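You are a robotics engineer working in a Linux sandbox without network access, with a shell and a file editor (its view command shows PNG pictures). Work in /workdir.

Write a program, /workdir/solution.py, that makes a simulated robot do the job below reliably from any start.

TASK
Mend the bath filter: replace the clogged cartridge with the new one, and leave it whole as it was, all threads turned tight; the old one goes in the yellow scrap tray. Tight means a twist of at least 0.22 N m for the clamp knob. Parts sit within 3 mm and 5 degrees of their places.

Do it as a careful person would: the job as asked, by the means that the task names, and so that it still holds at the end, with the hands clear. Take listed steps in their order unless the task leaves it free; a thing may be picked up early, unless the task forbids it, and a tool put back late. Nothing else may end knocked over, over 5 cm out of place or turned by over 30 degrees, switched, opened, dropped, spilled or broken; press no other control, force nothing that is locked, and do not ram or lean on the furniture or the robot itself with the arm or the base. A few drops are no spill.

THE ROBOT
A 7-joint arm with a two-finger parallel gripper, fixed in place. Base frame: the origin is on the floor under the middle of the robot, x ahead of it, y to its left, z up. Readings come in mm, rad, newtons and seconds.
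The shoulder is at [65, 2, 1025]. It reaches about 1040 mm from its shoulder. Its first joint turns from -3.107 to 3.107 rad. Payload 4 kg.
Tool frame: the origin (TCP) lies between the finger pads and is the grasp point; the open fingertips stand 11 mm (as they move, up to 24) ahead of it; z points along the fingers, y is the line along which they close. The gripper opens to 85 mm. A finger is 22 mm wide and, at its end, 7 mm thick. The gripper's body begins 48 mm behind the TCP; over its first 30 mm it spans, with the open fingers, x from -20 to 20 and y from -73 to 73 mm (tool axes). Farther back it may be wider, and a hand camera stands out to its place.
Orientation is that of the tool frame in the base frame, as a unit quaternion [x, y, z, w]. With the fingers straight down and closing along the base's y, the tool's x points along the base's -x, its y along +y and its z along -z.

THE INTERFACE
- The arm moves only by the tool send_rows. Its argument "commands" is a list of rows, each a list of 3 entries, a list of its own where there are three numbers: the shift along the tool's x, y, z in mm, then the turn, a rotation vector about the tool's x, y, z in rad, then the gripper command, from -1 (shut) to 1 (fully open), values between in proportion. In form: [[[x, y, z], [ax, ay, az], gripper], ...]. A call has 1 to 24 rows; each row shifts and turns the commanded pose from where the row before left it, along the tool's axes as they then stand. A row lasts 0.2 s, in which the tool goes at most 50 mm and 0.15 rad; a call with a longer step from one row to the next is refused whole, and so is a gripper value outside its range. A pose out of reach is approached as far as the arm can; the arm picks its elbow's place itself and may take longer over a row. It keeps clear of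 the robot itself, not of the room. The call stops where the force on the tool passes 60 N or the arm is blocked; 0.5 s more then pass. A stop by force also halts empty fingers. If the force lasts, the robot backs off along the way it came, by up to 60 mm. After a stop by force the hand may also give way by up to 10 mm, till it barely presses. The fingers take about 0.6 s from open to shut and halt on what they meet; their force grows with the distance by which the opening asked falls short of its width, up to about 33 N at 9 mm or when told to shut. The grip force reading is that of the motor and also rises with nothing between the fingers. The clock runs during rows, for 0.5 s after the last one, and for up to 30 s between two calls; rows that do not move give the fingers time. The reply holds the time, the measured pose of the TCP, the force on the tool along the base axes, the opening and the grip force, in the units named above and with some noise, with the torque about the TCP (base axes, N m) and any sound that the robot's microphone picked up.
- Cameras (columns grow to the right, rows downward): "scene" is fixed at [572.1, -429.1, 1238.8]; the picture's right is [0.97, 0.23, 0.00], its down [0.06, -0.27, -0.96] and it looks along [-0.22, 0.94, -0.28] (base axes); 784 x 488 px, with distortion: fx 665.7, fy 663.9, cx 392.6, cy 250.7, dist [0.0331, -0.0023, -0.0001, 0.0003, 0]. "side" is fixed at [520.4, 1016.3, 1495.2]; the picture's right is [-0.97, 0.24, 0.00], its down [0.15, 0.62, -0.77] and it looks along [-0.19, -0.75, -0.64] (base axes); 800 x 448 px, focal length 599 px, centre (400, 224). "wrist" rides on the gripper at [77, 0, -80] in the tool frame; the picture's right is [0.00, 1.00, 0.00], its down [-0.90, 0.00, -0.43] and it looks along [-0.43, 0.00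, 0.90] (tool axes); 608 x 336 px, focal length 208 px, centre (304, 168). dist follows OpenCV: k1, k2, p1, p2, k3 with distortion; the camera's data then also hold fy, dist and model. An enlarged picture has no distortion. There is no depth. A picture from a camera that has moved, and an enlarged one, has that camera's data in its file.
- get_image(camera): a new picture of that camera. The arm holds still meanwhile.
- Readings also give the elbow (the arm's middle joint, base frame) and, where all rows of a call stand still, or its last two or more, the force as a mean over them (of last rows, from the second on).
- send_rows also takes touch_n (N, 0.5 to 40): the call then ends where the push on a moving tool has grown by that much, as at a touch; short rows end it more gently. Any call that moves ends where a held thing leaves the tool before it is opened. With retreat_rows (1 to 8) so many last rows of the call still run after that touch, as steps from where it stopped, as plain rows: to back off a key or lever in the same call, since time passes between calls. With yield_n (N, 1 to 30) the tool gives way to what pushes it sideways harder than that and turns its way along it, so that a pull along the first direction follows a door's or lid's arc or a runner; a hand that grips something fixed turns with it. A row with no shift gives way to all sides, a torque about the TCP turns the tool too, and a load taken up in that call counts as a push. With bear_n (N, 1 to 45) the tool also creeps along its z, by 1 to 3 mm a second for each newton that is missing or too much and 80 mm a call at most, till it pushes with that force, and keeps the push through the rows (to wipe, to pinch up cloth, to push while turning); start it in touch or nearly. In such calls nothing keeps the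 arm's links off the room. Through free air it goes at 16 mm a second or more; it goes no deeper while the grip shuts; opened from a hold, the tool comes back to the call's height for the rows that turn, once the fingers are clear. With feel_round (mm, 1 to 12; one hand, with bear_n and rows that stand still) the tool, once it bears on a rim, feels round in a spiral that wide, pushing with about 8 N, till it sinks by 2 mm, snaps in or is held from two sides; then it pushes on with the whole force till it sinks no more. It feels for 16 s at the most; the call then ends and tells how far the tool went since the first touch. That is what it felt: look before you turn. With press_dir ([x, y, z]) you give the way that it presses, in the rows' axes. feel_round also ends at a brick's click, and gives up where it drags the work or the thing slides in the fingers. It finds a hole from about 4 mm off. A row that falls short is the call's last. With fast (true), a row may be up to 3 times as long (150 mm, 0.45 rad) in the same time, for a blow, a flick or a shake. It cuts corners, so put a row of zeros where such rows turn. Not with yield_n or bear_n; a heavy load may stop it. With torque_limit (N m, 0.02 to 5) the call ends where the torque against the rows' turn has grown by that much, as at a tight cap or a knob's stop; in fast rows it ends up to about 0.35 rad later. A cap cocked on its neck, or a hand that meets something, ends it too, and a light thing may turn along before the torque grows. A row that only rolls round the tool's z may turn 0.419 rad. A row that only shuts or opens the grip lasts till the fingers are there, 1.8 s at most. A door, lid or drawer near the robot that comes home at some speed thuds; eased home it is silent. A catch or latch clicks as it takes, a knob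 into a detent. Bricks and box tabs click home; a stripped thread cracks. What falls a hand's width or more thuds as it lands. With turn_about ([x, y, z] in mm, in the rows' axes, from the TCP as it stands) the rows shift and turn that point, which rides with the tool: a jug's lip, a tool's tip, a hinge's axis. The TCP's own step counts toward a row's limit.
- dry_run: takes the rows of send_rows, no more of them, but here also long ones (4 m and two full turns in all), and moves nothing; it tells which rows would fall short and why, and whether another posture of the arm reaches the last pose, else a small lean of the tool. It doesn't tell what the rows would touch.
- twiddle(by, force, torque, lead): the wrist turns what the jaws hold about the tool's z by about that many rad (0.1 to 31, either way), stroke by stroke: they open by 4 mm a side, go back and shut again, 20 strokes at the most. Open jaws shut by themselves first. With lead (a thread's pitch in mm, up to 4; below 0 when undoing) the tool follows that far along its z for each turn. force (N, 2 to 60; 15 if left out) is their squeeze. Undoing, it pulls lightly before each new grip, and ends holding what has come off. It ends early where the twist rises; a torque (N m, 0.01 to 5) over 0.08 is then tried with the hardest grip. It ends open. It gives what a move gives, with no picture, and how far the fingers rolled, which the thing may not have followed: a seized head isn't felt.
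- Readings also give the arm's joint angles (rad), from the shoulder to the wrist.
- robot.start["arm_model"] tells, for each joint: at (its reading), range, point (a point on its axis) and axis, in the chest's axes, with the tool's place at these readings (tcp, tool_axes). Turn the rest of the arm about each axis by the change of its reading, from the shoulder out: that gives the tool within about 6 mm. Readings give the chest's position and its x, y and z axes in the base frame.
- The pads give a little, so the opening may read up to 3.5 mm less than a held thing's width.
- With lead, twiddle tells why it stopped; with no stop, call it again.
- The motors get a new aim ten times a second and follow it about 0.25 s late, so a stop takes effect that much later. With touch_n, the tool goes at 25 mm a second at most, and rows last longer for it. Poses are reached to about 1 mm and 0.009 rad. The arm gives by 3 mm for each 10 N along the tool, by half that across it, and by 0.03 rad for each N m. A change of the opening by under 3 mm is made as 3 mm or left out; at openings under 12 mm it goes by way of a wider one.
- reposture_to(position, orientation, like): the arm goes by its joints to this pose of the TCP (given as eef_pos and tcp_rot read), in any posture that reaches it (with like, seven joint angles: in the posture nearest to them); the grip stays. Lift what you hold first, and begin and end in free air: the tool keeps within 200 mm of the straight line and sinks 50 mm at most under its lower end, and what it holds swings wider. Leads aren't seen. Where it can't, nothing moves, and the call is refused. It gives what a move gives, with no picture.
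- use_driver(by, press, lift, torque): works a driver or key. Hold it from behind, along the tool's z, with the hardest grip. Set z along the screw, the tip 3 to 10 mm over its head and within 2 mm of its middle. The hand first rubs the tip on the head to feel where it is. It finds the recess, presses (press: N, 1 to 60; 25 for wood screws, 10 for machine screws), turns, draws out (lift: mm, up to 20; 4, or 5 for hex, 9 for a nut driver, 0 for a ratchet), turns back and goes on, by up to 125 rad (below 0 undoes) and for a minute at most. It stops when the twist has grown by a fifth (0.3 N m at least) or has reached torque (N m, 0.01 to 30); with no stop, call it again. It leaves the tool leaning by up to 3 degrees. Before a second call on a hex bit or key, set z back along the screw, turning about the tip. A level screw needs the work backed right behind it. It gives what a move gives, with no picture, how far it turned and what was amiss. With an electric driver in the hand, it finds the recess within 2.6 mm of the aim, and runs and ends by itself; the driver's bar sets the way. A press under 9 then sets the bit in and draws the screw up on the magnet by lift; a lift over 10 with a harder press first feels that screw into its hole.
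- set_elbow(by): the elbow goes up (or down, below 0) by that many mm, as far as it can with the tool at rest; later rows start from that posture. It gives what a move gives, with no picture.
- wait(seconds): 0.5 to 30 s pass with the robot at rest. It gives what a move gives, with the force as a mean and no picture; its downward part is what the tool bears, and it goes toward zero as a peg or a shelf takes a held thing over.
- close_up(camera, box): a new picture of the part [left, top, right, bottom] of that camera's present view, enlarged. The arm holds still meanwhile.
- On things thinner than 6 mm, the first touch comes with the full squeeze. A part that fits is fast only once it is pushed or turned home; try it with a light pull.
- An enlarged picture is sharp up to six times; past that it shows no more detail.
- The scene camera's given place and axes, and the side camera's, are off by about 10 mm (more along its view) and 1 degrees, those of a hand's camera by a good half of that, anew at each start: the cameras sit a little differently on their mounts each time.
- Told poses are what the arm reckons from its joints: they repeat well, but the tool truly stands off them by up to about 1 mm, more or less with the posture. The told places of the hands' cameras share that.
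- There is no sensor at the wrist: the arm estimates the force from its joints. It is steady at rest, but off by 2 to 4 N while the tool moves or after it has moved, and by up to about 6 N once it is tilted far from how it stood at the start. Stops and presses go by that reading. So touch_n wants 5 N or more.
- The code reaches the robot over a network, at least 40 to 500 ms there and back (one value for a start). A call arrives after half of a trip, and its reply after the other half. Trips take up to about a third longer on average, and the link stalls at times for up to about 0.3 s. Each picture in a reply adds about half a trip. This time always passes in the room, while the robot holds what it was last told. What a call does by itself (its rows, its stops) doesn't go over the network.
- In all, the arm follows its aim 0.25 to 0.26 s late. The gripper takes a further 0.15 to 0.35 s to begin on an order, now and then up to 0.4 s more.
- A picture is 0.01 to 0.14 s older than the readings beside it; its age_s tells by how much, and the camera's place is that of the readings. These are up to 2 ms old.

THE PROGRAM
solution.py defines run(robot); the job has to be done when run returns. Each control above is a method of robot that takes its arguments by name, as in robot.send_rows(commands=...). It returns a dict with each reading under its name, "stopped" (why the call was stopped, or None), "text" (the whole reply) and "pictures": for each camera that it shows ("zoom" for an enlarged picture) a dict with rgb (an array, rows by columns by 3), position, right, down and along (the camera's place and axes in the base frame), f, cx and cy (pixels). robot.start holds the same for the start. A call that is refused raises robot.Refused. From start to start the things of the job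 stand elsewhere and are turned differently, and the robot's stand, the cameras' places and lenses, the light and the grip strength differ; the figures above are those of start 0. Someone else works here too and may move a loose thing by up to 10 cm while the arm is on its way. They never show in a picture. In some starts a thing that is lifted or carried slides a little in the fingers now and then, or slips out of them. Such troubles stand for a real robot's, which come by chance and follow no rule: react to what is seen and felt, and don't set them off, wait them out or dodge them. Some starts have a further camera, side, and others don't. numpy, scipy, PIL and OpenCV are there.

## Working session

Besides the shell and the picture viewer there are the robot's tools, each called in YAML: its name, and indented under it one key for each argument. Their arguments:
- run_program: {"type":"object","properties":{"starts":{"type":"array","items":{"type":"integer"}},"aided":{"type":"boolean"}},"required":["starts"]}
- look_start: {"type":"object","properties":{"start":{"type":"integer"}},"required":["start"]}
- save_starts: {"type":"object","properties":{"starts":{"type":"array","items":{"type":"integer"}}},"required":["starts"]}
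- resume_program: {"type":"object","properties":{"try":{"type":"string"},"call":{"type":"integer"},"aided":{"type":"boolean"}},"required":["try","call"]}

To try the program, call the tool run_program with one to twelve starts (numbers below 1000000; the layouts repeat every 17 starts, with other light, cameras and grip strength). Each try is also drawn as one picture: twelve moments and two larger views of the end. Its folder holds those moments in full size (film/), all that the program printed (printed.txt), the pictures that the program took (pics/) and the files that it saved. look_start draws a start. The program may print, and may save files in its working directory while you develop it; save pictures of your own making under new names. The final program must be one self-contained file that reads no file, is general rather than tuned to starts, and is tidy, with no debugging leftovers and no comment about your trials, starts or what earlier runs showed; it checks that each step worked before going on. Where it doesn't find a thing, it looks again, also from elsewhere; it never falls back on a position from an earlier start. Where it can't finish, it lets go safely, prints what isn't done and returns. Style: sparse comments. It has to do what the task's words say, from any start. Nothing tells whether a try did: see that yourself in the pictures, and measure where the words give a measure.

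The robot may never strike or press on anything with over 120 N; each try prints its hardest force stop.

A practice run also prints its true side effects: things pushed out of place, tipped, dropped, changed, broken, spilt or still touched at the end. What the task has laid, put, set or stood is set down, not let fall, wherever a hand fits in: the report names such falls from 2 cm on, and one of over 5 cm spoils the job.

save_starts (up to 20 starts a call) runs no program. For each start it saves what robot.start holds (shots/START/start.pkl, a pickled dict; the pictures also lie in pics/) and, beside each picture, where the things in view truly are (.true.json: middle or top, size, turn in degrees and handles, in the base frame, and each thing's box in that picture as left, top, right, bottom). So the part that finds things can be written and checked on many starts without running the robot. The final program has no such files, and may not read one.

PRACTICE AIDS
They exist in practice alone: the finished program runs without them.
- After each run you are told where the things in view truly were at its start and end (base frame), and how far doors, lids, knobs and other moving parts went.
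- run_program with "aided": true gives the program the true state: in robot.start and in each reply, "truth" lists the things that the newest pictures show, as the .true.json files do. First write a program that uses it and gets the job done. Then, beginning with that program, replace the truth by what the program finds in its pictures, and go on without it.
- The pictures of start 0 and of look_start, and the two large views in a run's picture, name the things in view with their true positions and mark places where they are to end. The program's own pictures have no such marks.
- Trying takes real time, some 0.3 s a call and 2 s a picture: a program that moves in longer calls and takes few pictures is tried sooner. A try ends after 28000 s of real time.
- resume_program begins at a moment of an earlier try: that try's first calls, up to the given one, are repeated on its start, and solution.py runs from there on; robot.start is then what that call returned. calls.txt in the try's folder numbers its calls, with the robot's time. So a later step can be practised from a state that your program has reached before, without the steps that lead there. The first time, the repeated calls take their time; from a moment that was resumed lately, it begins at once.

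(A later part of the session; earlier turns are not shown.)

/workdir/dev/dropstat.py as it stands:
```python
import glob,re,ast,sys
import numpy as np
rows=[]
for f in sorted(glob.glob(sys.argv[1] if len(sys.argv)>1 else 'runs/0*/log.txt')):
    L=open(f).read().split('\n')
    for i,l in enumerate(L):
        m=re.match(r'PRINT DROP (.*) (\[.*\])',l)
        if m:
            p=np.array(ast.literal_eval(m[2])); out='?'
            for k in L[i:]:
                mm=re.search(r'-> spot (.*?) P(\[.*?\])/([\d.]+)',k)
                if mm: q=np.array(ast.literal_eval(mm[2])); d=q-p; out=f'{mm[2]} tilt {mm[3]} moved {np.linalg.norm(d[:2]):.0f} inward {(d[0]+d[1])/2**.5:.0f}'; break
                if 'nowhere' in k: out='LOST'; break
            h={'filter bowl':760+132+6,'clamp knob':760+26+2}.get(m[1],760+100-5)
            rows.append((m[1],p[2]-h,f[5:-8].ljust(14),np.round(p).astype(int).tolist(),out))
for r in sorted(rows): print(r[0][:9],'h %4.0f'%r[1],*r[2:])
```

run_program:
  starts: [1411,1412,1413,1415,1416,1417,1418,1419,1420,1423,1425,1427]
  aided: true

```text
start 1411: the program ran to its end; ended at 777 s after 655 calls; force stops 0; side effects: none; picture: runs/050_start1411/film.png
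truly, at the start (base frame, mm): new cartridge middle [600.0, 332.0, 810.0], turned 74.0 degrees; filter bowl middle [495.0, 453.0, 862.0], turned -45.0 degrees; clamp knob middle [495.0, 453.0, 941.0], turned -45.0 degrees; clogged cartridge middle [495.0, 453.0, 854.0], turned -45.0 degrees; yellow scrap tray top [258.0, 563.0, 764.0], turned -41.0 degrees
truly, at the end (base frame, mm): new cartridge middle [494.0, 451.0, 854.0], turned 91.0 degrees; filter bowl middle [494.0, 452.0, 862.0], turned -174.0 degrees; clamp knob middle [494.0, 452.0, 941.0], turned -54.0 degrees; clogged cartridge middle [254.0, 564.0, 814.0], turned -20.0 degrees; yellow scrap tray top [237.0, 565.0, 764.0], turned -39.0 degrees; filter base middle [494.0, 452.0, 850.0], turned -45.0 degrees
DROP filter bowl [360.0, 601.0, 1094.0]
Mishap: test drop.
DROP filter bowl [336.0, 635.0, 1094.0]
Mishap: test drop.
Mishap: the filter bowl slid in the fingers.
The filter is mended.

start 1412: the program ran to its end; ended at 874 s after 688 calls; force stops 0; side effects: none; picture: runs/050_start1412/film.png
truly, at the start (base frame, mm): new cartridge middle [605.0, 37.0, 810.0], turned 145.0 degrees; filter bowl middle [460.0, 276.0, 862.0], turned -45.0 degrees; clamp knob middle [460.0, 276.0, 941.0], turned -45.0 degrees; clogged cartridge middle [460.0, 276.0, 854.0], turned -45.0 degrees; yellow scrap tray top [255.0, 395.0, 764.0], turned -14.0 degrees; filter base middle [460.0, 276.0, 850.0], turned -45.0 degrees
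truly, at the end (base frame, mm): new cartridge middle [460.0, 276.0, 854.0], turned 178.0 degrees; filter bowl middle [459.0, 276.0, 862.0], turned 108.0 degrees; clamp knob middle [460.0, 276.0, 941.0], turned 126.0 degrees; clogged cartridge middle [250.0, 396.0, 814.0], turned -15.0 degrees; yellow scrap tray top [252.0, 387.0, 764.0], turned -18.0 degrees; filter base middle [460.0, 276.0, 850.0], turned -45.0 degrees; yellow scrap tray middle [252.0, 387.0, 777.0], turned -18.0 degrees
DROP filter bowl [410.0, 412.0, 1093.0]
Mishap: test drop.
Mishap: the filter bowl is not where it was.
Mishap: the new cartridge is not where it was.
DROP filter bowl [420.0, 378.0, 1096.0]
Mishap: test drop.
Mishap: the filter bowl is not where it was.
Mishap: the filter bowl is not where it was.
Mishap: the filter bowl is not where it was.
The filter is mended.

start 1413: the program ran to its end; ended at 973 s after 738 calls; force stops 0; side effects: bf bowl was dropped, not set down; bf new was dropped, not set down; picture: runs/050_start1413/film.png
truly, at the start (base frame, mm): new cartridge middle [720.0, 191.0, 810.0], turned 15.0 degrees; filter bowl middle [601.0, 347.0, 862.0], turned -45.0 degrees; clamp knob middle [601.0, 347.0, 941.0], turned -45.0 degrees; clogged cartridge middle [601.0, 347.0, 854.0], turned -45.0 degrees; yellow scrap tray top [434.0, 501.0, 764.0], turned -49.0 degrees
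truly, at the end (base frame, mm): new cartridge middle [602.0, 348.0, 854.0], turned -13.0 degrees; filter bowl middle [602.0, 348.0, 862.0], turned -32.0 degrees; clamp knob middle [602.0, 347.0, 941.0], turned 116.0 degrees; clogged cartridge middle [432.0, 502.0, 814.0], turned -24.0 degrees; yellow scrap tray top [432.0, 505.0, 764.0], turned -49.0 degrees; filter base middle [602.0, 347.0, 850.0], turned -45.0 degrees; yellow scrap tray middle [432.0, 505.0, 777.0], turned -49.0 degrees
DROP filter bowl [379.0, 557.0, 1092.0]
Mishap: test drop.
Mishap: the new cartridge slipped out.
Mishap: stopped in row 2: the held thing left the tool; the commanded pose is now the measured one.
Mishap: stopped in row 4: the held thing left the tool; the commanded pose is now the measured one.
DROP filter bowl [267.0, 660.0, 1092.0]
Mishap: test drop.
The filter is mended.

start 1415: the program ran to its end; ended at 969 s after 720 calls; force stops 0; side effects: none; picture: runs/050_start1415/film.png
truly, at the start (base frame, mm): new cartridge middle [719.0, 283.0, 810.0], turned -82.0 degrees; filter bowl middle [566.0, 382.0, 862.0], turned -45.0 degrees; clamp knob middle [566.0, 382.0, 941.0], turned -45.0 degrees; clogged cartridge middle [566.0, 382.0, 854.0], turned -45.0 degrees; yellow scrap tray top [337.0, 541.0, 764.0], turned -64.0 degrees
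truly, at the end (base frame, mm): new cartridge middle [565.0, 382.0, 854.0], turned -68.0 degrees; filter bowl middle [565.0, 383.0, 862.0], turned 77.0 degrees; clamp knob middle [566.0, 382.0, 941.0], turned -58.0 degrees; clogged cartridge middle [333.0, 542.0, 814.0], turned -18.0 degrees; yellow scrap tray top [330.0, 540.0, 764.0], turned -66.0 degrees; filter base middle [566.0, 382.0, 850.0], turned -45.0 degrees
DROP filter bowl [483.0, 498.0, 1092.0]
Mishap: test drop.
Mishap: the filter bowl slid in the fingers.
DROP filter bowl [524.0, 440.0, 1096.0]
Mishap: test drop.
Mishap: the filter bowl is not where it was.
Mishap: the hand has no room for the filter bowl.
The filter is mended.

start 1416: the program ran to its end; ended at 790 s after 580 calls; force stops 0; side effects: none; picture: runs/050_start1416/film.png
truly, at the start (base frame, mm): new cartridge middle [614.0, 275.0, 810.0], turned 28.0 degrees; filter bowl middle [459.0, 347.0, 862.0], turned -45.0 degrees; clamp knob middle [459.0, 347.0, 941.0], turned -45.0 degrees; clogged cartridge middle [459.0, 347.0, 854.0], turned -45.0 degrees; yellow scrap tray top [279.0, 533.0, 764.0], turned -50.0 degrees
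truly, at the end (base frame, mm): new cartridge middle [461.0, 347.0, 854.0], turned 42.0 degrees; filter bowl middle [460.0, 347.0, 862.0], turned 152.0 degrees; clamp knob middle [460.0, 347.0, 941.0], turned -57.0 degrees; clogged cartridge middle [272.0, 535.0, 814.0], turned -16.0 degrees; yellow scrap tray top [272.0, 535.0, 764.0], turned -50.0 degrees; filter base middle [460.0, 347.0, 850.0], turned -45.0 degrees; yellow scrap tray middle [272.0, 535.0, 777.0], turned -50.0 degrees
DROP filter bowl [368.0, 622.0, 1092.0]
Mishap: test drop.
DROP filter bowl [412.0, 482.0, 1095.0]
Mishap: test drop.
Mishap: the arm fell short.
Mishap: the filter bowl is not where it was.
The filter is mended.

start 1417: the program ran to its end; ended at 752 s after 544 calls; force stops 0; side effects: none; picture: runs/050_start1417/film.png
truly, at the start (base frame, mm): new cartridge middle [502.0, 143.0, 810.0], turned -145.0 degrees; filter bowl middle [424.0, 311.0, 862.0], turned -45.0 degrees; clamp knob middle [424.0, 311.0, 941.0], turned -45.0 degrees; clogged cartridge middle [424.0, 311.0, 854.0], turned -45.0 degrees; yellow scrap tray top [246.0, 440.0, 764.0], turned -30.0 degrees; filter base middle [424.0, 311.0, 850.0], turned -45.0 degrees; sponge middle [707.0, 311.0, 776.0]
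truly, at the end (base frame, mm): new cartridge middle [425.0, 311.0, 854.0], turned -124.0 degrees; filter bowl middle [423.0, 310.0, 862.0], turned -130.0 degrees; clamp knob middle [424.0, 311.0, 941.0], turned -50.0 degrees; clogged cartridge middle [244.0, 439.0, 814.0], turned -18.0 degrees; yellow scrap tray top [246.0, 440.0, 764.0], turned -30.0 degrees; filter base middle [424.0, 311.0, 850.0], turned -45.0 degrees; yellow scrap tray middle [246.0, 440.0, 777.0], turned -30.0 degrees
DROP filter bowl [318.0, 587.0, 1093.0]
Mishap: test drop.
DROP filter bowl [420.0, 308.0, 1097.0]
Mishap: test drop.
Mishap: the filter bowl is not where it was.
Mishap: something is in the way.
The filter is mended.

start 1418: the program ran to its end; ended at 928 s after 582 calls; force stops 0; side effects: none; picture: runs/050_start1418/film.png
truly, at the start (base frame, mm): new cartridge middle [618.0, 149.0, 810.0], turned 115.0 degrees; filter bowl middle [601.0, 346.0, 862.0], turned -45.0 degrees; clamp knob middle [601.0, 346.0, 941.0], turned -45.0 degrees; clogged cartridge middle [601.0, 346.0, 854.0], turned -45.0 degrees; yellow scrap tray top [451.0, 509.0, 764.0], turned -53.0 degrees
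truly, at the end (base frame, mm): new cartridge middle [601.0, 347.0, 854.0], turned 133.0 degrees; filter bowl middle [601.0, 347.0, 862.0], turned -178.0 degrees; clamp knob middle [602.0, 347.0, 941.0], turned -60.0 degrees; clogged cartridge middle [456.0, 506.0, 814.0], turned -24.0 degrees; yellow scrap tray top [455.0, 502.0, 764.0], turned -53.0 degrees; filter base middle [602.0, 347.0, 850.0], turned -45.0 degrees; yellow scrap tray middle [455.0, 502.0, 777.0], turned -53.0 degrees
DROP filter bowl [432.0, 553.0, 1092.0]
Mishap: test drop.
DROP filter bowl [455.0, 522.0, 1094.0]
Mishap: test drop.
The filter is mended.

start 1419: the program ran to its end; ended at 848 s after 495 calls; force stops 0; side effects: none; picture: runs/050_start1419/film.png
truly, at the start (base frame, mm): new cartridge middle [743.0, 295.0, 810.0], turned 153.0 degrees; filter bowl middle [495.0, 453.0, 862.0], turned -45.0 degrees; clamp knob middle [495.0, 453.0, 941.0], turned -45.0 degrees; clogged cartridge middle [495.0, 453.0, 854.0], turned -45.0 degrees; yellow scrap tray top [292.0, 596.0, 764.0], turned -24.0 degrees
truly, at the end (base frame, mm): new cartridge middle [494.0, 452.0, 854.0], turned 121.0 degrees; filter bowl middle [494.0, 452.0, 862.0], turned -49.0 degrees; clamp knob middle [495.0, 453.0, 941.0], turned -71.0 degrees; clogged cartridge middle [291.0, 601.0, 814.0], turned -22.0 degrees; yellow scrap tray top [293.0, 598.0, 764.0], turned -24.0 degrees; filter base middle [495.0, 453.0, 850.0], turned -45.0 degrees; yellow scrap tray middle [293.0, 598.0, 777.0], turned -24.0 degrees
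Mishap: stopped in row 2: the held thing left the tool; the commanded pose is now the measured one.
The filter is mended.

start 1420: the program ran to its end; ended at 620 s after 481 calls; force stops 0; side effects: none; picture: runs/050_start1420/film.png
truly, at the start (base frame, mm): new cartridge middle [685.0, 103.0, 810.0], turned -43.0 degrees; filter bowl middle [495.0, 241.0, 862.0], turned -45.0 degrees; clamp knob middle [495.0, 241.0, 941.0], turned -45.0 degrees; clogged cartridge middle [495.0, 241.0, 854.0], turned -45.0 degrees; yellow scrap tray top [282.0, 344.0, 764.0], turned -83.0 degrees; yellow scrap tray middle [282.0, 344.0, 777.0], turned -83.0 degrees; filter base middle [495.0, 241.0, 850.0], turned -45.0 degrees
truly, at the end (base frame, mm): new cartridge middle [494.0, 240.0, 854.0], turned -22.0 degrees; filter bowl middle [345.0, 698.0, 800.0], turned 173.0 degrees; clamp knob middle [372.0, 497.0, 773.0], turned -106.0 degrees; clogged cartridge middle [278.0, 340.0, 814.0], turned -17.0 degrees; yellow scrap tray top [282.0, 344.0, 764.0], turned -83.0 degrees; filter base middle [495.0, 241.0, 850.0], turned -45.0 degrees; yellow scrap tray middle [282.0, 344.0, 777.0], turned -83.0 degrees
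Mishap: stopped in row 5: the held thing left the tool; the commanded pose is now the measured one.
DROP filter bowl [330.0, 581.0, 1092.0]
Mishap: test drop.
Mishap: stopped in row 2: the held thing left the tool; the commanded pose is now the measured one.
DROP filter bowl [330.0, 580.0, 1058.0]
Mishap: test drop.
Mishap: the hand has no room for the filter bowl.
Mishap: the hand has no room for the filter bowl.
Mishap: the hand has no room for the filter bowl.
Mishap: the hand has no room for the filter bowl.
Mishap: the hand has no room for the filter bowl.
Mishap: the hand has no room for the filter bowl.
Mishap: the hand has no room for the filter bowl.
Mishap: the hand has no room for the filter bowl.
Mishap: the hand has no room for the filter bowl.
Not done: fitting the bowl, screwing the knob on tight, checking the scrap tray

start 1423: the program ran to its end; ended at 958 s after 664 calls; force stops 0; side effects: none; picture: runs/050_start1423/film.png
truly, at the start (base frame, mm): new cartridge middle [708.0, 157.0, 810.0], turned 102.0 degrees; filter bowl middle [530.0, 276.0, 862.0], turned -45.0 degrees; clamp knob middle [530.0, 276.0, 941.0], turned -45.0 degrees; clogged cartridge middle [530.0, 276.0, 854.0], turned -45.0 degrees; yellow scrap tray top [321.0, 417.0, 764.0], turned -63.0 degrees; yellow scrap tray middle [321.0, 417.0, 777.0], turned -63.0 degrees; filter base middle [530.0, 276.0, 850.0], turned -45.0 degrees
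truly, at the end (base frame, mm): new cartridge middle [531.0, 275.0, 854.0], turned 97.0 degrees; filter bowl middle [531.0, 275.0, 862.0], turned -170.0 degrees; clamp knob middle [531.0, 276.0, 941.0], turned -91.0 degrees; clogged cartridge middle [315.0, 411.0, 814.0], turned -15.0 degrees; yellow scrap tray top [315.0, 409.0, 764.0], turned -58.0 degrees; filter base middle [531.0, 276.0, 850.0], turned -45.0 degrees; yellow scrap tray middle [315.0, 409.0, 777.0], turned -58.0 degrees
DROP filter bowl [428.0, 481.0, 1094.0]
Mishap: test drop.
Mishap: the new cartridge slipped out.
Mishap: stopped in row 3: the held thing left the tool; the commanded pose is now the measured one.
DROP filter bowl [460.0, 412.0, 1095.0]
Mishap: test drop.
Mishap: the clamp knob is not where it was.
The filter is mended.

start 1425: the program ran to its end; ended at 919 s after 646 calls; force stops 0; side effects: none; picture: runs/050_start1425/film.png
truly, at the start (base frame, mm): new cartridge middle [758.0, 262.0, 810.0], turned -86.0 degrees; filter bowl middle [566.0, 382.0, 862.0], turned -45.0 degrees; clamp knob middle [566.0, 382.0, 941.0], turned -45.0 degrees; clogged cartridge middle [566.0, 382.0, 854.0], turned -45.0 degrees; yellow scrap tray top [362.0, 562.0, 764.0], turned -39.0 degrees
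truly, at the end (base frame, mm): new cartridge middle [566.0, 382.0, 854.0], turned -69.0 degrees; filter bowl middle [566.0, 382.0, 862.0], turned 23.0 degrees; clamp knob middle [566.0, 383.0, 941.0], turned 0.0 degrees; clogged cartridge middle [358.0, 562.0, 814.0], turned -19.0 degrees; yellow scrap tray top [364.0, 555.0, 764.0], turned -35.0 degrees; filter base middle [566.0, 383.0, 850.0], turned -45.0 degrees; yellow scrap tray middle [364.0, 555.0, 777.0], turned -35.0 degrees
DROP filter bowl [246.0, 616.0, 1093.0]
Mishap: test drop.
DROP filter bowl [157.0, 728.0, 1006.0]
Mishap: test drop.
Mishap: the clamp knob is not where it was.
The filter is mended.

start 1427: the program ran to its end; ended at 793 s after 544 calls; force stops 0; side effects: none; picture: runs/050_start1427/film.png
truly, at the start (base frame, mm): new cartridge middle [561.0, 142.0, 810.0], turned -37.0 degrees; filter bowl middle [424.0, 311.0, 862.0], turned -45.0 degrees; clamp knob middle [424.0, 311.0, 941.0], turned -45.0 degrees; clogged cartridge middle [424.0, 311.0, 854.0], turned -45.0 degrees; yellow scrap tray top [261.0, 437.0, 764.0], turned -52.0 degrees; yellow scrap tray middle [261.0, 437.0, 777.0], turned -52.0 degrees
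truly, at the end (base frame, mm): new cartridge middle [424.0, 312.0, 854.0], turned -4.0 degrees; filter bowl middle [424.0, 312.0, 862.0], turned -31.0 degrees; clamp knob middle [425.0, 312.0, 941.0], turned -47.0 degrees; clogged cartridge middle [255.0, 440.0, 814.0], turned -15.0 degrees; yellow scrap tray top [259.0, 438.0, 764.0], turned -52.0 degrees; filter base middle [425.0, 312.0, 850.0], turned -45.0 degrees; yellow scrap tray middle [259.0, 438.0, 777.0], turned -52.0 degrees
Mishap: the new cartridge is not where it was.
DROP filter bowl [388.0, 378.0, 1096.0]
Mishap: test drop.
The filter is mended.
```

```bash
cd /workdir; cp -r src /tmp/src_050; python3 dev/dropstat.py 'runs/050*/log.txt'; grep -n "DROP\|PRINT\|-> spot" runs/050_start1420/log.txt | cut -c1-200 | head -40
```

```text
filter bo h  108 050_start1425  [157, 728, 1006] [-16.0, 726.8, 798.2] tilt 90.9 moved 173 inward -123
filter bo h  160 050_start1420  [330, 580, 1058] [354.2, 763.3, 797.6] tilt 91.4 moved 185 inward 147
filter bo h  194 050_start1413  [267, 660, 1092] [429.2, 727.1, 799.3] tilt 91.1 moved 176 inward 162
filter bo h  194 050_start1413  [379, 557, 1092] [427.1, 518.5, 896.5] tilt 0.0 moved 62 inward 7
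filter bo h  194 050_start1415  [483, 498, 1092] [319.8, 731.6, 801.5] tilt 89.2 moved 285 inward 50
filter bo h  194 050_start1416  [368, 622, 1092] [382.7, 582.9, 893.9] tilt 0.0 moved 42 inward -17
filter bo h  194 050_start1418  [432, 553, 1092] [482.0, 513.5, 895.1] tilt 0.0 moved 64 inward 7
filter bo h  194 050_start1420  [330, 581, 1092] [161.4, 747.1, 799.2] tilt 91.2 moved 237 inward -2
filter bo h  195 050_start1412  [410, 412, 1093] [309.9, 558.5, 800.6] tilt 90.4 moved 177 inward 33
filter bo h  195 050_start1417  [318, 587, 1093] [315.3, 595.0, 892.5] tilt 0.0 moved 8 inward 4
filter bo h  195 050_start1425  [246, 616, 1093] [77.0, 592.0, 800.5] tilt 89.2 moved 171 inward -136
filter bo h  196 050_start1411  [336, 635, 1094] [464.7, 826.2, 802.2] tilt 90.6 moved 230 inward 226
filter bo h  196 050_start1411  [360, 601, 1094] [571.1, 630.8, 800.3] tilt 90.7 moved 213 inward 170
filter bo h  196 050_start1418  [455, 522, 1094] [359.9, 743.9, 802.2] tilt 89.9 moved 241 inward 90
filter bo h  196 050_start1423  [428, 481, 1094] [448.3, 444.5, 894.1] tilt 0.0 moved 42 inward -11
filter bo h  197 050_start1416  [412, 482, 1095] [558.3, 362.1, 799.1] tilt 89.9 moved 189 inward 19
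filter bo h  197 050_start1423  [460, 412, 1095] [396.1, 631.4, 799.9] tilt 89.8 moved 229 inward 110
filter bo h  198 050_start1412  [420, 378, 1096] [673.3, 366.4, 802.8] tilt 90.7 moved 254 inward 171
filter bo h  198 050_start1415  [524, 440, 1096] [481.3, 722.4, 799.5] tilt 89.4 moved 286 inward 169
filter bo h  198 050_start1427  [388, 378, 1096] [543.2, 499.9, 802.5] tilt 89.4 moved 197 inward 196
filter bo h  199 050_start1417  [420, 308, 1097] [429.3, 295.4, 953.0] tilt 0.0 moved 16 inward -2
62: -> spot new cartridge P[682.8, 101.4, 861.4]/0.0 ERR [-2.2, -1.6, 1.4] tilt 0 yaw -43.0 m0.59c0.97 m0.00c1.00 m0.92c0.96
298:PRINT Mishap: stopped in row 5: the held thing left the tool; the commanded pose is now the measured one.
307: -> spot filter bowl P[494.1, 240.6, 928.8]/0.0 ERR [0.1, 0.6, 0.8] tilt 0 yaw -42.0 m0.00c1.00 m0.69c1.00 m0.00c0.84
338:PRINT DROP filter bowl [330.0, 581.0, 1092.0]
341:PRINT Mishap: test drop.
352: -> spot filter bowl P[161.4, 747.1, 799.2]/91.2 ERR [1.6, 1.0, 0.6] tilt 90 yaw 47.0 m0.00c0.98 m0.77c1.00 m0.69c0.98
376:PRINT Mishap: stopped in row 2: the held thing left the tool; the commanded pose is now the measured one.
388: -> spot filter bowl P[146.5, 725.0, 800.5]/88.8 ERR [-0.2, 0.1, -0.8] tilt 90 yaw -137.0 m0.55c1.00 m0.57c0.95 m0.50c0.99
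648:PRINT DROP filter bowl [330.0, 580.0, 1058.0]
652:PRINT Mishap: test drop.
663: -> spot filter bowl P[354.2, 763.3, 797.6]/91.4 ERR [1.0, -0.2, -0.8] tilt 90 yaw 173.0 m0.56c0.91 m0.00c0.94 m0.75c0.85
671:PRINT Mishap: the hand has no room for the filter bowl.
681: -> spot filter bowl P[353.6, 762.7, 798.9]/92.1 ERR [-0.1, -0.6, 1.3] tilt 90 yaw 173.0 m0.00c0.92 m0.66c0.95 m0.75c0.90
689:PRINT Mishap: the hand has no room for the filter bowl.
699: -> spot filter bowl P[353.5, 763.4, 799.1]/88.9 ERR [0.2, -0.0, -2.2] tilt 90 yaw 173.0 m0.00c0.76 m0.57c0.86 m0.76c0.90
707:PRINT Mishap: the hand has no room for the filter bowl.
717: -> spot filter bowl P[353.7, 763.3, 799.3]/89.0 ERR [0.3, -0.1, -1.9] tilt 90 yaw 173.0 m0.00c0.95 m0.66c0.94 m0.77c0.91
725:PRINT Mishap: the hand has no room for the filter bowl.
734: -> spot filter bowl P[353.6, 763.2, 799.3]/89.1 ERR [0.2, -0.2, -1.8] tilt 90 yaw 173.0 m0.00c0.94 m0.68c0.95 m0.77c0.90
742:PRINT Mishap: the hand has no room for the filter bowl.
752: -> spot filter bowl P[353.5, 763.2, 799.2]/88.9 ERR [0.2, -0.3, -2.1] tilt 90 yaw 173.0 m0.00c0.93 m0.66c0.95 m0.73c0.90
760:PRINT Mishap: the hand has no room for the filter bowl.
769: -> spot filter bowl P[353.7, 763.5, 799.1]/89.0 ERR [0.4, 0.0, -2.0] tilt 90 yaw 173.0 m0.00c0.94 m0.68c0.95 m0.77c0.91
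777:PRINT Mishap: the hand has no room for the filter bowl.
784: -> spot filter bowl P[353.7, 763.1, 798.5]/92.2 ERR [-0.0, -0.3, 1.1] tilt 90 yaw 173.0 m0.00c0.94 m0.67c0.95 m0.75c0.91
792:PRINT Mishap: the hand has no room for the filter bowl.
799: -> spot filter bowl P[353.8, 763.5, 799.0]/88.9 ERR [0.4, 0.0, -2.3] tilt 90 yaw 173.0 m0.00c0.93 m0.67c0.95 m0.76c0.90
807:PRINT Mishap: the hand has no room for the filter bowl.
814:PRINT Not done: fitting the bowl, screwing the knob on tight, checking the scrap tray
```

```bash
cd /workdir; grep -n "DROP\|PRINT\|-> spot\|^release\|^park\|^lift" runs/050_start1413/log.txt | cut -c1-200 | head -60
```

```text
64: -> spot new cartridge P[722.1, 191.3, 861.2]/0.0 ERR [2.1, 0.3, 1.2] tilt 0 yaw 15.0 m0.00c1.00 m0.00c1.00 m0.92c0.96
256:lift clamp knob
264:park
284:release
309:lift filter bowl
316:park
321:PRINT DROP filter bowl [379.0, 557.0, 1092.0]
324:PRINT Mishap: test drop.
335: -> spot filter bowl P[427.1, 518.5, 896.5]/0.0 ERR [2.1, 0.5, 0.5] tilt 0 yaw -23.0 m0.00c0.87 m0.00c0.83 m0.80c1.00
353:lift filter bowl
360:park
384:release
411:lift clogged cartridge
438:release
473:lift new cartridge
490:PRINT Mishap: the new cartridge slipped out.
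500: -> spot new cartridge P[736.0, 140.1, 790.4]/90.4 ERR [2.5, -0.8, 2.7] tilt 90 yaw 17.0 m0.00c0.98 m0.00c1.00 m0.00c0.96
520:lift new cartridge
527:park
551:release
580:lift new cartridge
587:PRINT Mishap: stopped in row 2: the held thing left the tool; the commanded pose is now the measured one.
599: -> spot new cartridge P[718.9, 169.9, 860.6]/0.0 ERR [0.9, -1.1, 0.6] tilt 180 yaw 6.0 m0.00c1.00 m0.00c1.00 m0.96c0.96
619:lift new cartridge
633:PRINT Mishap: stopped in row 4: the held thing left the tool; the commanded pose is now the measured one.
644: -> spot new cartridge P[793.2, 341.8, 790.6]/90.1 ERR [0.3, -1.9, 2.6] tilt 90 yaw -167.0 m0.97c1.00 m0.00c1.00 m0.00c1.00
664:lift new cartridge
671:park
699:release
728:lift new cartridge
761:release
785:lift filter bowl
801:PRINT DROP filter bowl [267.0, 660.0, 1092.0]
805:PRINT Mishap: test drop.
816: -> spot filter bowl P[429.2, 727.1, 799.3]/91.1 ERR [2.3, 0.7, 0.6] tilt 90 yaw -68.0 m0.00c0.77 m0.00c0.99 m0.00c0.85
836:lift filter bowl
843:park
869:release
895:lift filter bowl
931:release
955:lift clamp knob
1163:PRINT The filter is mended.
```

View /workdir/runs/050_start1420/film.png

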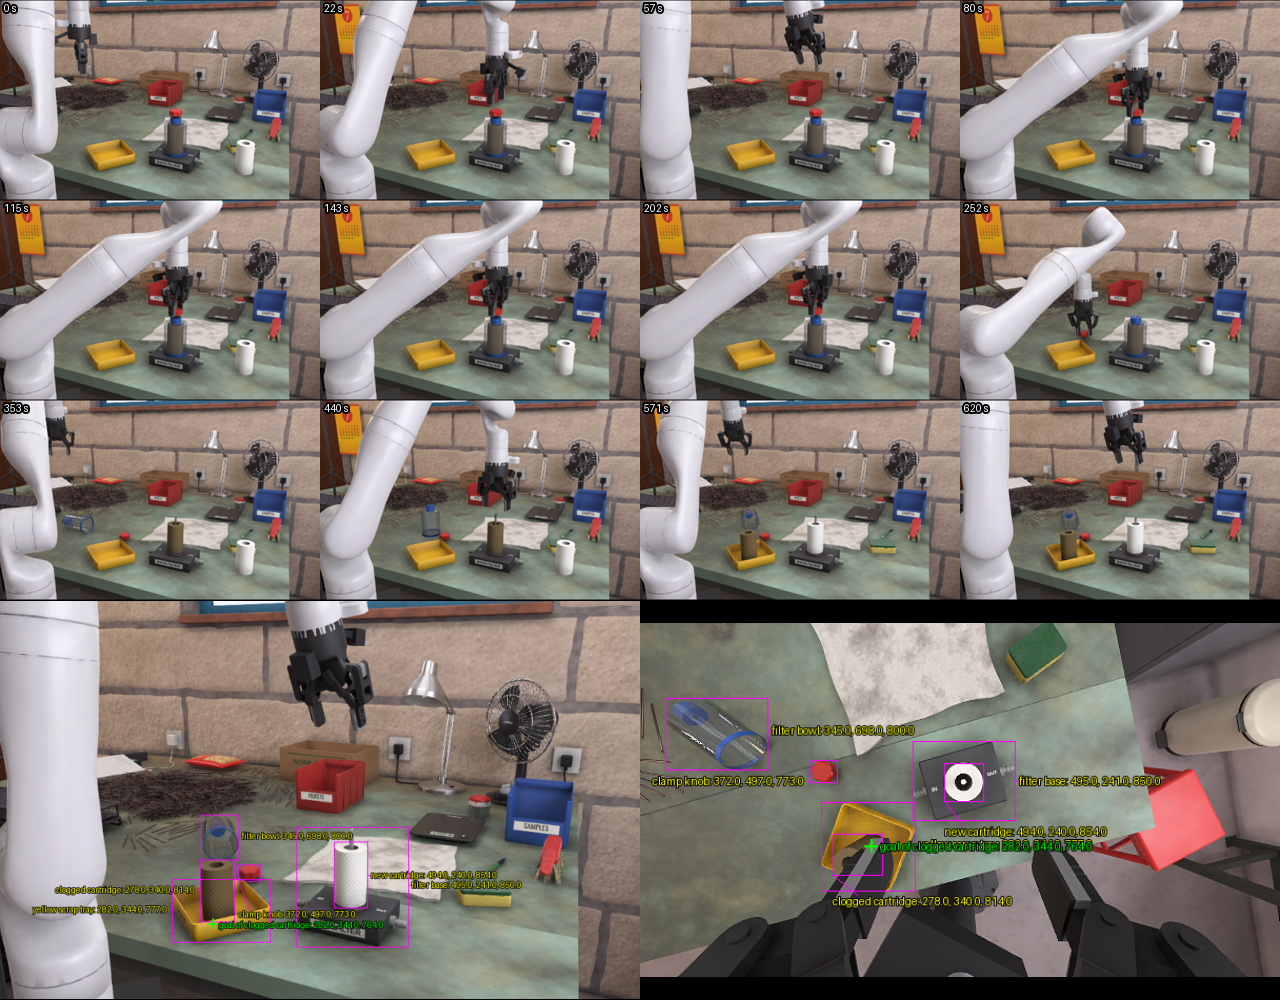

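```bash
cd /workdir; ls runs/050_start1413; grep -rl "was dropped" runs/*/*.txt 2>/dev/null | head; sed -n '473,492p;520,556p;580,590p;619,636p' runs/050_start1413/log.txt | cut -c1-230
```

```text
calls.txt
film
film.png
log.txt
pics
printed.txt
relief.png
searches.pkl
solution.py
lift new cartridge
   #307 pic75 {'camera': 'wrist', 'box': [124, 90, 496, 296]}
 -> check_hold new cartridge P[720.2, 191.7, 860.2]/0.4 ERR [0.5, -0.3, 0.2] tilt 0 yaw 15.0 m0.84c0.88 m0.84c0.88 m0.48c0.94
   #308 send 2  t 392.1 [719.1, 190.4, 882.0] F [-0.5, -0.2, -1.3] -0.12 o 56.1 43.6 j [0.3, 1.0, 0.2, 0.7, -0.1, 1.3, 0.1] 
secure
   #309 pic76 {'camera': 'wrist', 'box': [122, 90, 495, 296]}
 -> check_hold new cartridge P[720.5, 191.1, 885.4]/0.4 ERR [0.8, -0.9, 0.4] tilt 0 yaw 15.0 m0.86c0.90 m0.86c0.90 m0.00c0.95
bring_to_stud
carry ([601.96, 346.38, 955.31]) 0
   #310 dry every row is in reach
   #311 send 3  t 393.8 [718.0, 190.3, 986.3] F [-1.2, 1.0, -0.5] -0.12 o 56.4 0.0 j [0.3, 1.0, 0.2, 0.4, -0.1, 1.7, 0.0] 
secure
 !! check_hold the new cartridge slipped out
 !! secure the new cartridge slipped out
 !! carry the new cartridge slipped out
 !! bring_to_stud the new cartridge slipped out
 !! fit the new cartridge slipped out
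PRINT Mishap: the new cartridge slipped out.
recover new cartridge
   #312 send 1  t 395.2 [718.2, 190.4, 986.7] F [-1.5, 1.6, -0.2] -0.08 o 84.2 0.1 j [0.3, 1.0, 0.2, 0.4, -0.1, 1.7, 0.0]  heard:thud
lift new cartridge
   #332 pic82 {'camera': 'wrist', 'box': [96, 42, 525, 280]}
 -> check_hold new cartridge P[736.2, 140.0, 789.5]/90.3 ERR [0.3, -1.0, 1.7] tilt 90 yaw 16.0 m0.98c1.00 m0.98c1.00 m0.98c1.00
   #333 send 2  t 421.3 [735.9, 136.0, 822.2] F [0.5, 1.0, -1.9] -0.22 o 56.1 43.5 j [0.7, 1.3, 0.8, 0.6, 0.0, 1.4, -1.7] 
secure
   #334 pic83 {'camera': 'wrist', 'box': [95, 41, 523, 278]}
 -> check_hold new cartridge P[735.6, 139.7, 813.5]/90.2 ERR [0.7, -0.3, 1.7] tilt 90 yaw 16.0 m0.99c1.00 m0.99c1.00 m0.99c1.00
park
carry ([705.44, 197.88, 760.31] [717.44, 137.88, 760.31] [649.44, 173.88, 760.31]) 35 (P[0.0, 0.0, 100.0]/0.0 P[50.0, -0.1, 28.0]/90.0)
   #335 dry every row is in reach
   #336 send 3  t 423.0 [736.3, 135.3, 907.3] F [-0.6, 2.5, -0.9] -0.06 o 56.1 44.0 j [0.7, 1.2, 0.8, 0.5, 0.1, 1.5, -1.6] 
secure
   #337 pic84 {'camera': 'wrist', 'box': [95, 41, 523, 278]}
 -> check_hold new cartridge P[736.2, 139.5, 898.8]/90.2 ERR [0.2, -0.5, 1.9] tilt 90 yaw 16.0 m0.98c1.00 m0.98c1.00 m0.98c1.00
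   #338 send 12  t 426.3 [703.3, 189.9, 907.1] F [-1.9, 1.0, -1.3] -0.44 o 56.1 43.6 j [-0.0, 0.9, 0.1, 1.1, -0.9, 1.2, -1.2] 
   #339 send 1 {'touch_n': 12} t 427.6 [703.6, 189.2, 891.1] F [0.0, 1.5, -1.9] -0.08 o 56.1 43.5 j [-0.0, 1.0, 0.1, 1.1, -1.0, 1.2, -1.2] 
 -> carry new cartridge P[705.4, 197.9, 860.3]/0.0 ERR [0.4, -2.1, -34.7] tilt 179 yaw -3.0
   #340 pic85 {'camera': 'wrist', 'box': [93, 41, 523, 279]}
 -> check_hold new cartridge P[705.2, 198.1, 894.3]/0.4 ERR [0.1, -1.6, -0.7] tilt 179 yaw -3.0 m0.88c0.99 m0.00c0.99 m0.00c1.00
   #341 send 1  t 428.7 [703.6, 189.7, 891.0] F [0.2, 1.1, -1.7] -0.03 o 56.1 43.9 j [-0.0, 1.0, 0.1, 1.1, -0.9, 1.2, -1.2] 
   #342 send 1  t 429.5 [703.9, 188.4, 891.7] F [-0.5, 1.3, -1.9] -0.14 o 56.1 43.6 j [-0.0, 1.0, 0.1, 1.1, -0.9, 1.2, -1.2] 
   #343 send 2 {'touch_n': 8} t 431.1 [704.0, 189.4, 868.5] F [0.1, 1.2, -0.5] -0.2 o 56.1 44.0 j [-0.0, 1.0, 0.1, 1.2, -1.0, 1.2, -1.2] 
   #344 pic86 {'camera': 'wrist', 'box': [96, 41, 523, 277]}
 -> check_hold new cartridge P[705.7, 197.9, 872.1]/0.4 ERR [-0.4, -1.8, 0.1] tilt 179 yaw -3.0 m0.92c0.99 m0.00c1.00 m0.00c1.00
   #345 send 1  t 432.2 [704.0, 189.1, 869.5] F [-0.3, 1.0, -1.4] -0.23 o 56.1 44.0 j [-0.0, 1.0, 0.1, 1.2, -1.0, 1.2, -1.2] 
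   #346 send 1  t 433.0 [704.2, 189.2, 868.0] F [-0.9, 1.3, -2.2] -0.33 o 56.1 43.7 j [-0.0, 1.0, 0.1, 1.2, -1.0, 1.2, -1.2] 
touch_down P[705.4, 197.9, 860.3]/0.0 5
   #347 send 1 {'touch_n': 6} t 434.7 [703.9, 190.0, 856.4] F [-1.4, 1.1, -0.4] -0.24 o 56.1 44.0 j [-0.0, 1.0, 0.1, 1.2, -1.0, 1.1, -1.1] stopped in row 1: the force on the tool changed by as much as was aske
   #348 pic87 {'camera': 'wrist', 'box': [95, 41, 523, 278]}
 -> check_hold new cartridge P[705.3, 198.9, 859.9]/0.2 ERR [0.3, -1.0, -0.1] tilt 180 yaw -3.0 m0.94c0.99 m0.00c1.00 m0.00c1.00
 -> touch_down new cartridge True 
release
   #349 send 1  t 436.2 [703.9, 190.0, 856.5] F [-1.3, 1.2, -0.9] -0.24 o 84.2 0.0 j [-0.0, 1.0, 0.1, 1.2, -1.0, 1.1, -1.1] 
   #350 send 3  t 437.4 [703.4, 189.8, 896.0] F [-1.7, 1.0, -1.9] -0.37 o 84.2 0.2 j [-0.0, 0.9, 0.1, 1.1, -0.9, 1.2, -1.2] 
   #351 pic88 {'camera': 'wrist', 'box': [117, 0, 501, 212]}
 -> inspect new cartridge P[705.5, 199.6, 860.0]/0.3 ERR [0.7, -0.7, -0.0] tilt 180 yaw -3.0 m0.00c1.00 m0.00c1.00 m0.96c1.00
   #352 send 2  t 438.7 [702.8, 190.7, 960.6] F [-1.9, 1.1, -2.5] -0.56 o 84.2 0.1 j [0.0, 0.9, 0.1, 1.1, -0.9, 1.3, -1.3] 
lift new cartridge
   #372 pic92 {'camera': 'wrist', 'box': [122, 91, 495, 297]}
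 -> check_hold new cartridge P[706.0, 199.6, 860.5]/0.3 ERR [1.3, -0.4, 0.5] tilt 180 yaw -3.0 m0.84c0.89 m0.84c0.89 m0.50c0.93
   #373 send 2  t 465.8 [705.4, 199.6, 884.3] F [-2.4, 1.9, 0.3] -0.22 o 0.0 33.9 j [0.4, 1.0, 0.2, 0.8, -0.1, 1.3, 0.1] stopped in row 2: the held thing left the tool; the commanded pose is 
 !! lift stopped in row 2: the held thing left the tool; the commanded pose is now the measured one
 !! take stopped in row 2: the held thing left the tool; the commanded pose is now the measured one
 !! fit stopped in row 2: the held thing left the tool; the commanded pose is now the measured one
PRINT Mishap: stopped in row 2: the held thing left the tool; the commanded pose is now the measured one.
recover new cartridge
   #374 send 1  t 467.4 [705.3, 199.8, 884.4] F [-1.8, 2.1, -1.0] -0.21 o 84.2 0.1 j [0.4, 1.0, 0.2, 0.8, -0.1, 1.3, 0.1] 
locate new cartridge [705.3, 199.8, 884.4]
lift new cartridge
   #396 pic98 {'camera': 'wrist', 'box': [121, 90, 494, 297]}
 -> check_hold new cartridge P[718.1, 170.0, 860.3]/0.3 ERR [0.4, -1.0, 0.3] tilt 180 yaw 5.0 m0.84c0.89 m0.84c0.89 m0.49c0.94
   #397 send 2  t 491.5 [717.4, 169.8, 881.2] F [0.0, 0.6, -2.7] -0.14 o 55.1 43.7 j [0.3, 1.0, 0.2, 0.8, -0.2, 1.3, 0.1] 
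secure
   #398 pic99 {'camera': 'wrist', 'box': [122, 90, 495, 297]}
 -> check_hold new cartridge P[718.2, 170.1, 885.3]/0.4 ERR [0.5, -0.9, 0.3] tilt 180 yaw 5.0 m0.84c0.90 m0.84c0.90 m0.49c0.96
bring_to_stud
carry ([601.96, 346.38, 955.31]) 0
   #399 dry every row is in reach
   #400 send 4  t 493.6 [717.2, 169.7, 999.8] F [-1.4, 1.0, -0.8] 0.05 o 0.0 6.5 j [0.3, 1.0, 0.2, 0.4, -0.2, 1.7, 0.0] stopped in row 4: the held thing left the tool; the commanded pose is 
 !! carry stopped in row 4: the held thing left the tool; the commanded pose is now the measured one
 !! bring_to_stud stopped in row 4: the held thing left the tool; the commanded pose is now the measured one
 !! fit stopped in row 4: the held thing left the tool; the commanded pose is now the measured one
PRINT Mishap: stopped in row 4: the held thing left the tool; the commanded pose is now the measured one.
recover new cartridge
   #401 send 1  t 495.2 [717.1, 169.5, 1000.1] F [-1.4, 0.5, -0.5] 0.01 o 84.5 0.0 j [0.3, 1.0, 0.2, 0.4, -0.2, 1.7, 0.0] 
locate new cartridge [717.1, 169.5, 1000.1]
```

```bash
cd /workdir; sed -n '690,706p;750,768p;858,876p;918,938p' runs/050_start1413/log.txt | cut -c1-230
```

```text
   #438 send 1  t 540.8 [703.7, 188.5, 889.1] F [0.0, 1.2, -1.4] -0.03 o 55.4 43.6 j [-0.2, 1.0, -0.2, 1.2, -0.9, 1.1, -1.1] 
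   #439 send 2 {'touch_n': 8} t 542.3 [703.6, 188.3, 866.7] F [-1.8, 0.7, 0.4] -0.29 o 55.4 43.9 j [-0.2, 1.1, -0.2, 1.2, -1.0, 1.1, -1.0] 
   #440 pic109 {'camera': 'wrist', 'box': [79, 26, 542, 282]}
 -> check_hold new cartridge P[705.4, 198.0, 872.2]/0.2 ERR [0.4, -1.2, -0.8] tilt 0 yaw -29.0 m0.78c0.88 m0.61c0.96 m0.62c0.99
touch_down P[705.4, 197.9, 860.3]/0.0 5
   #441 send 1 {'touch_n': 6} t 543.9 [703.1, 189.1, 853.8] F [-2.2, 1.8, 5.7] -0.18 o 55.1 43.6 j [-0.2, 1.1, -0.2, 1.2, -1.0, 1.1, -1.0] 
   #442 pic110 {'camera': 'wrist', 'box': [79, 27, 542, 282]}
 -> check_hold new cartridge P[705.3, 198.8, 859.4]/0.2 ERR [0.4, -1.1, -0.6] tilt 0 yaw -29.0 m0.81c0.91 m0.60c0.98 m0.61c0.99
 -> touch_down new cartridge True 
release
   #443 send 1  t 545.8 [703.0, 188.9, 853.8] F [-0.9, 1.2, -0.4] -0.19 o 84.5 0.1 j [-0.2, 1.1, -0.2, 1.2, -1.0, 1.1, -1.0] 
   #444 send 3  t 547.0 [703.1, 188.4, 889.1] F [-1.1, 1.9, -3.5] -0.36 o 84.5 0.0 j [-0.2, 1.0, -0.2, 1.2, -1.0, 1.1, -1.1] 
   #445 pic111 {'camera': 'wrist', 'box': [88, 0, 533, 245]}
 -> inspect new cartridge P[705.2, 197.7, 860.1]/0.3 ERR [0.4, -2.1, 0.1] tilt 0 yaw -29.0 m0.60c0.98 m0.61c0.99 m0.91c1.00
   #446 send 2  t 548.3 [703.2, 187.7, 960.1] F [-2.1, 2.2, -1.8] -0.49 o 84.5 0.1 j [-0.2, 0.9, -0.2, 1.2, -0.9, 1.2, -1.2] 
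   #447 send 6  t 550.2 [650.7, 226.3, 1008.7] F [0.0, 0.4, -1.5] -0.06 o 84.5 0.0 j [0.1, 1.1, -0.1, 0.4, -0.5, 1.9, -1.3] 
   #448 send 3  t 552.2 [608.7, 238.2, 1032.5] F [-0.1, 1.3, -2.0] 0.02 o 84.5 0.1 j [0.2, 1.0, -0.0, 0.4, -0.4, 2.0, -1.1] 
   #476 pic119 {'camera': 'wrist', 'box': [121, 92, 496, 299]}
 -> check_hold new cartridge P[601.5, 345.8, 1056.8]/0.3 ERR [0.7, -0.1, 0.8] tilt 0 yaw -13.0 m0.88c0.95 m0.88c0.95 m0.00c0.93
   #477 send 1  t 581.9 [601.9, 345.9, 1053.5] F [-0.9, 1.8, -1.7] -0.09 o 54.5 43.2 j [0.6, 0.8, 0.1, 0.5, -0.1, 1.7, 0.0] 
   #478 send 7 {'touch_n': 8} t 587.6 [601.5, 346.1, 926.6] F [-0.3, 2.4, -1.3] 0.21 o 54.5 42.9 j [0.6, 0.9, 0.1, 0.9, -0.1, 1.3, 0.1] 
   #479 pic120 {'camera': 'wrist', 'box': [123, 92, 493, 296]}
 -> check_hold new cartridge P[602.0, 346.4, 930.2]/0.3 ERR [0.8, -0.5, 0.2] tilt 1 yaw -13.0 m0.90c0.96 m0.90c0.96 m0.48c0.91
touch_down P[602.0, 346.4, 904.3]/0.0 3.50
   #480 send 2 {'touch_n': 6} t 590.0 [601.8, 346.3, 901.1] F [-1.4, 0.3, -0.8] 0.1 o 54.5 43.5 j [0.6, 0.9, 0.1, 1.0, -0.1, 1.2, 0.1] stopped in row 2: the force on the tool changed by as much as was aske
   #481 pic121 {'camera': 'wrist', 'box': [123, 92, 494, 297]}
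 -> check_hold new cartridge P[602.1, 346.4, 904.4]/0.4 ERR [1.3, -0.5, 0.4] tilt 0 yaw -13.0 m0.85c0.94 m0.85c0.94 m0.00c0.89
 -> touch_down new cartridge True 
release
   #482 send 1  t 591.7 [601.8, 346.3, 901.2] F [-1.1, 0.5, -1.1] 0.11 o 84.5 0.1 j [0.6, 0.9, 0.1, 1.0, -0.1, 1.2, 0.1] 
   #483 send 3  t 592.9 [601.2, 346.3, 940.6] F [0.0, 0.6, -1.2] -0.14 o 84.5 0.0 j [0.6, 0.8, 0.1, 0.9, -0.1, 1.3, 0.0] 
   #484 pic122 {'camera': 'wrist', 'box': [160, 91, 455, 253]}
 -> inspect new cartridge P[602.3, 346.6, 904.4]/0.5 ERR [1.6, -0.2, 0.4] tilt 0 yaw -13.0 m0.85c0.94 m0.00c0.89 m0.86c0.91
fit filter bowl
take filter bowl
approach filter bowl
 -> check_hold filter bowl P[753.1, 250.2, 926.9]/0.3 ERR [-3.0, -0.5, 0.9] tilt 2 yaw -41.0 m0.65c0.98 m0.61c0.98 m0.00c0.73
   #538 send 2 {'touch_n': 8} t 662.1 [741.6, 245.2, 901.4] F [-2.1, 3.8, -1.2] -0.66 o 37.6 44.0 j [0.1, 1.2, -0.4, 1.9, 0.1, -1.5, 0.3] 
   #539 pic139 {'camera': 'wrist', 'box': [67, 70, 548, 336]}
 -> check_hold filter bowl P[753.2, 249.8, 904.8]/1.7 ERR [-2.1, 0.6, 0.8] tilt 2 yaw -41.0 m0.84c0.99 m0.68c0.99 m0.00c0.76
   #540 send 1  t 663.2 [741.6, 244.5, 902.0] F [-1.7, 3.7, -3.0] -0.85 o 37.6 44.6 j [0.1, 1.2, -0.4, 1.9, 0.1, -1.5, 0.3] 
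   #541 send 1  t 664.0 [741.5, 245.9, 899.8] F [-1.6, 3.1, -3.0] -0.64 o 37.6 43.6 j [0.1, 1.2, -0.4, 1.9, 0.1, -1.5, 0.3] 
touch_down P[753.4, 249.9, 892.3]/0.0 5
   #542 send 1 {'touch_n': 6} t 665.5 [742.4, 245.6, 890.7] F [-2.7, 1.6, -0.6] -0.34 o 37.6 44.0 j [0.1, 1.2, -0.3, 1.9, 0.1, -1.5, 0.3] stopped in row 1: the force on the tool changed by as much as was aske
   #543 pic140 {'camera': 'wrist', 'box': [67, 72, 544, 336]}
 -> check_hold filter bowl P[754.7, 250.4, 893.5]/0.9 ERR [-0.9, -0.6, 0.5] tilt 1 yaw -41.0 m0.87c1.00 m0.88c1.00 m0.00c0.78
 -> touch_down filter bowl True 
release
   #544 send 1  t 667.0 [742.4, 245.6, 890.8] F [-2.0, 2.3, -1.1] -0.53 o 57.8 0.0 j [0.1, 1.2, -0.3, 1.9, 0.1, -1.5, 0.3] 
   #545 send 3  t 668.4 [742.2, 245.6, 930.6] F [-0.6, 3.8, -0.6] -0.81 o 57.8 0.1 j [0.1, 1.1, -0.4, 1.9, 0.1, -1.4, 0.3] 
   #546 pic141 {'camera': 'wrist', 'box': [94, 101, 519, 336]}
 -> inspect filter bowl P[756.2, 249.7, 892.2]/0.7 ERR [-0.1, -0.9, 0.2] tilt 0 yaw -42.0 m0.88c1.00 m0.00c0.78 m0.90c1.00
   #547 send 1  t 669.5 [741.2, 244.8, 959.9] F [-2.8, 2.1, -0.3] -0.67 o 57.8 0.0 j [0.1, 1.0, -0.4, 1.9, 0.1, -1.4, 0.3] 
   #548 send 9  t 673.1 [568.8, 326.1, 1129.7] F [-0.7, 2.7, -0.4] -0.23 o 57.8 0.1 j [0.7, 0.4, 0.3, 1.1, -0.2, 1.3, 0.1] 
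   #549 send 1  t 674.0 [568.2, 325.1, 1130.8] F [-1.0, 3.3, 0.1] -0.38 o 57.8 0.1 j [0.7, 0.4, 0.3, 1.1, -0.2, 1.3, 0.1] 
 -> check_hold filter bowl P[603.1, 345.9, 1087.8]/1.2 ERR [1.3, -0.5, -0.2] tilt 1 yaw -31.0 m0.84c1.00 m0.83c1.00 m0.84c1.00
   #575 send 1  t 696.3 [599.9, 344.4, 1096.7] F [-0.8, 1.7, -2.4] -0.05 o 37.3 42.2 j [0.6, 0.7, 0.1, 0.8, -0.1, 1.5, 0.0] 
   #576 send 1  t 697.1 [598.6, 345.6, 1096.0] F [-1.2, 1.2, -1.3] 0.0 o 37.3 42.3 j [0.6, 0.7, 0.1, 0.8, -0.0, 1.5, 0.0] 
   #577 send 7 {'touch_n': 8} t 703.1 [600.1, 345.5, 961.3] F [-2.7, 2.3, -1.7] -0.13 o 37.3 42.5 j [0.6, 0.7, 0.1, 1.1, -0.1, 1.1, 0.1] 
   #578 pic150 {'camera': 'wrist', 'box': [118, 84, 497, 293]}
 -> check_hold filter bowl P[602.3, 346.9, 952.7]/0.1 ERR [0.4, -1.0, -0.3] tilt 0 yaw -31.0 m0.82c1.00 m0.81c1.00 m0.00c0.97
   #579 send 1  t 704.2 [600.2, 344.8, 963.3] F [-2.5, 2.8, -2.7] -0.3 o 37.3 42.5 j [0.6, 0.7, 0.1, 1.1, -0.1, 1.1, 0.1] 
   #580 send 1  t 705.0 [599.2, 345.6, 962.2] F [-2.3, 2.8, -2.7] -0.3 o 37.3 42.4 j [0.6, 0.7, 0.1, 1.1, -0.1, 1.1, 0.1] 
touch_down P[602.0, 346.4, 928.3]/0.0 3.50
   #581 send 2 {'touch_n': 6} t 707.2 [599.9, 345.2, 936.4] F [-1.9, 0.7, -0.8] -0.17 o 37.3 42.9 j [0.6, 0.7, 0.1, 1.2, -0.1, 1.0, 0.1] stopped in row 2: the force on the tool changed by as much as was aske
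   #582 pic151 {'camera': 'wrist', 'box': [119, 84, 496, 293]}
 -> check_hold filter bowl P[602.1, 346.5, 927.6]/0.2 ERR [1.3, -0.5, -0.4] tilt 0 yaw -31.0 m0.66c0.92 m0.66c0.92 m0.00c0.88
 -> touch_down filter bowl True 
release
   #583 send 1  t 708.7 [599.9, 345.2, 936.5] F [-1.7, 0.9, -0.8] -0.16 o 57.8 0.1 j [0.6, 0.7, 0.1, 1.2, -0.1, 1.0, 0.1] 
   #584 send 3  t 709.9 [600.2, 344.6, 976.3] F [-0.1, 0.6, -1.3] 0.02 o 57.8 0.0 j [0.6, 0.7, 0.1, 1.1, -0.1, 1.1, 0.0] 
   #585 pic152 {'camera': 'wrist', 'box': [152, 91, 460, 261]}
 -> inspect filter bowl P[601.8, 346.6, 926.7]/0.9 ERR [0.4, -1.5, -1.3] tilt 0 yaw -31.0 m0.66c0.92 m0.00c0.88 m0.63c0.96
refit_knob clamp knob
take clamp knob
approach clamp knob
```

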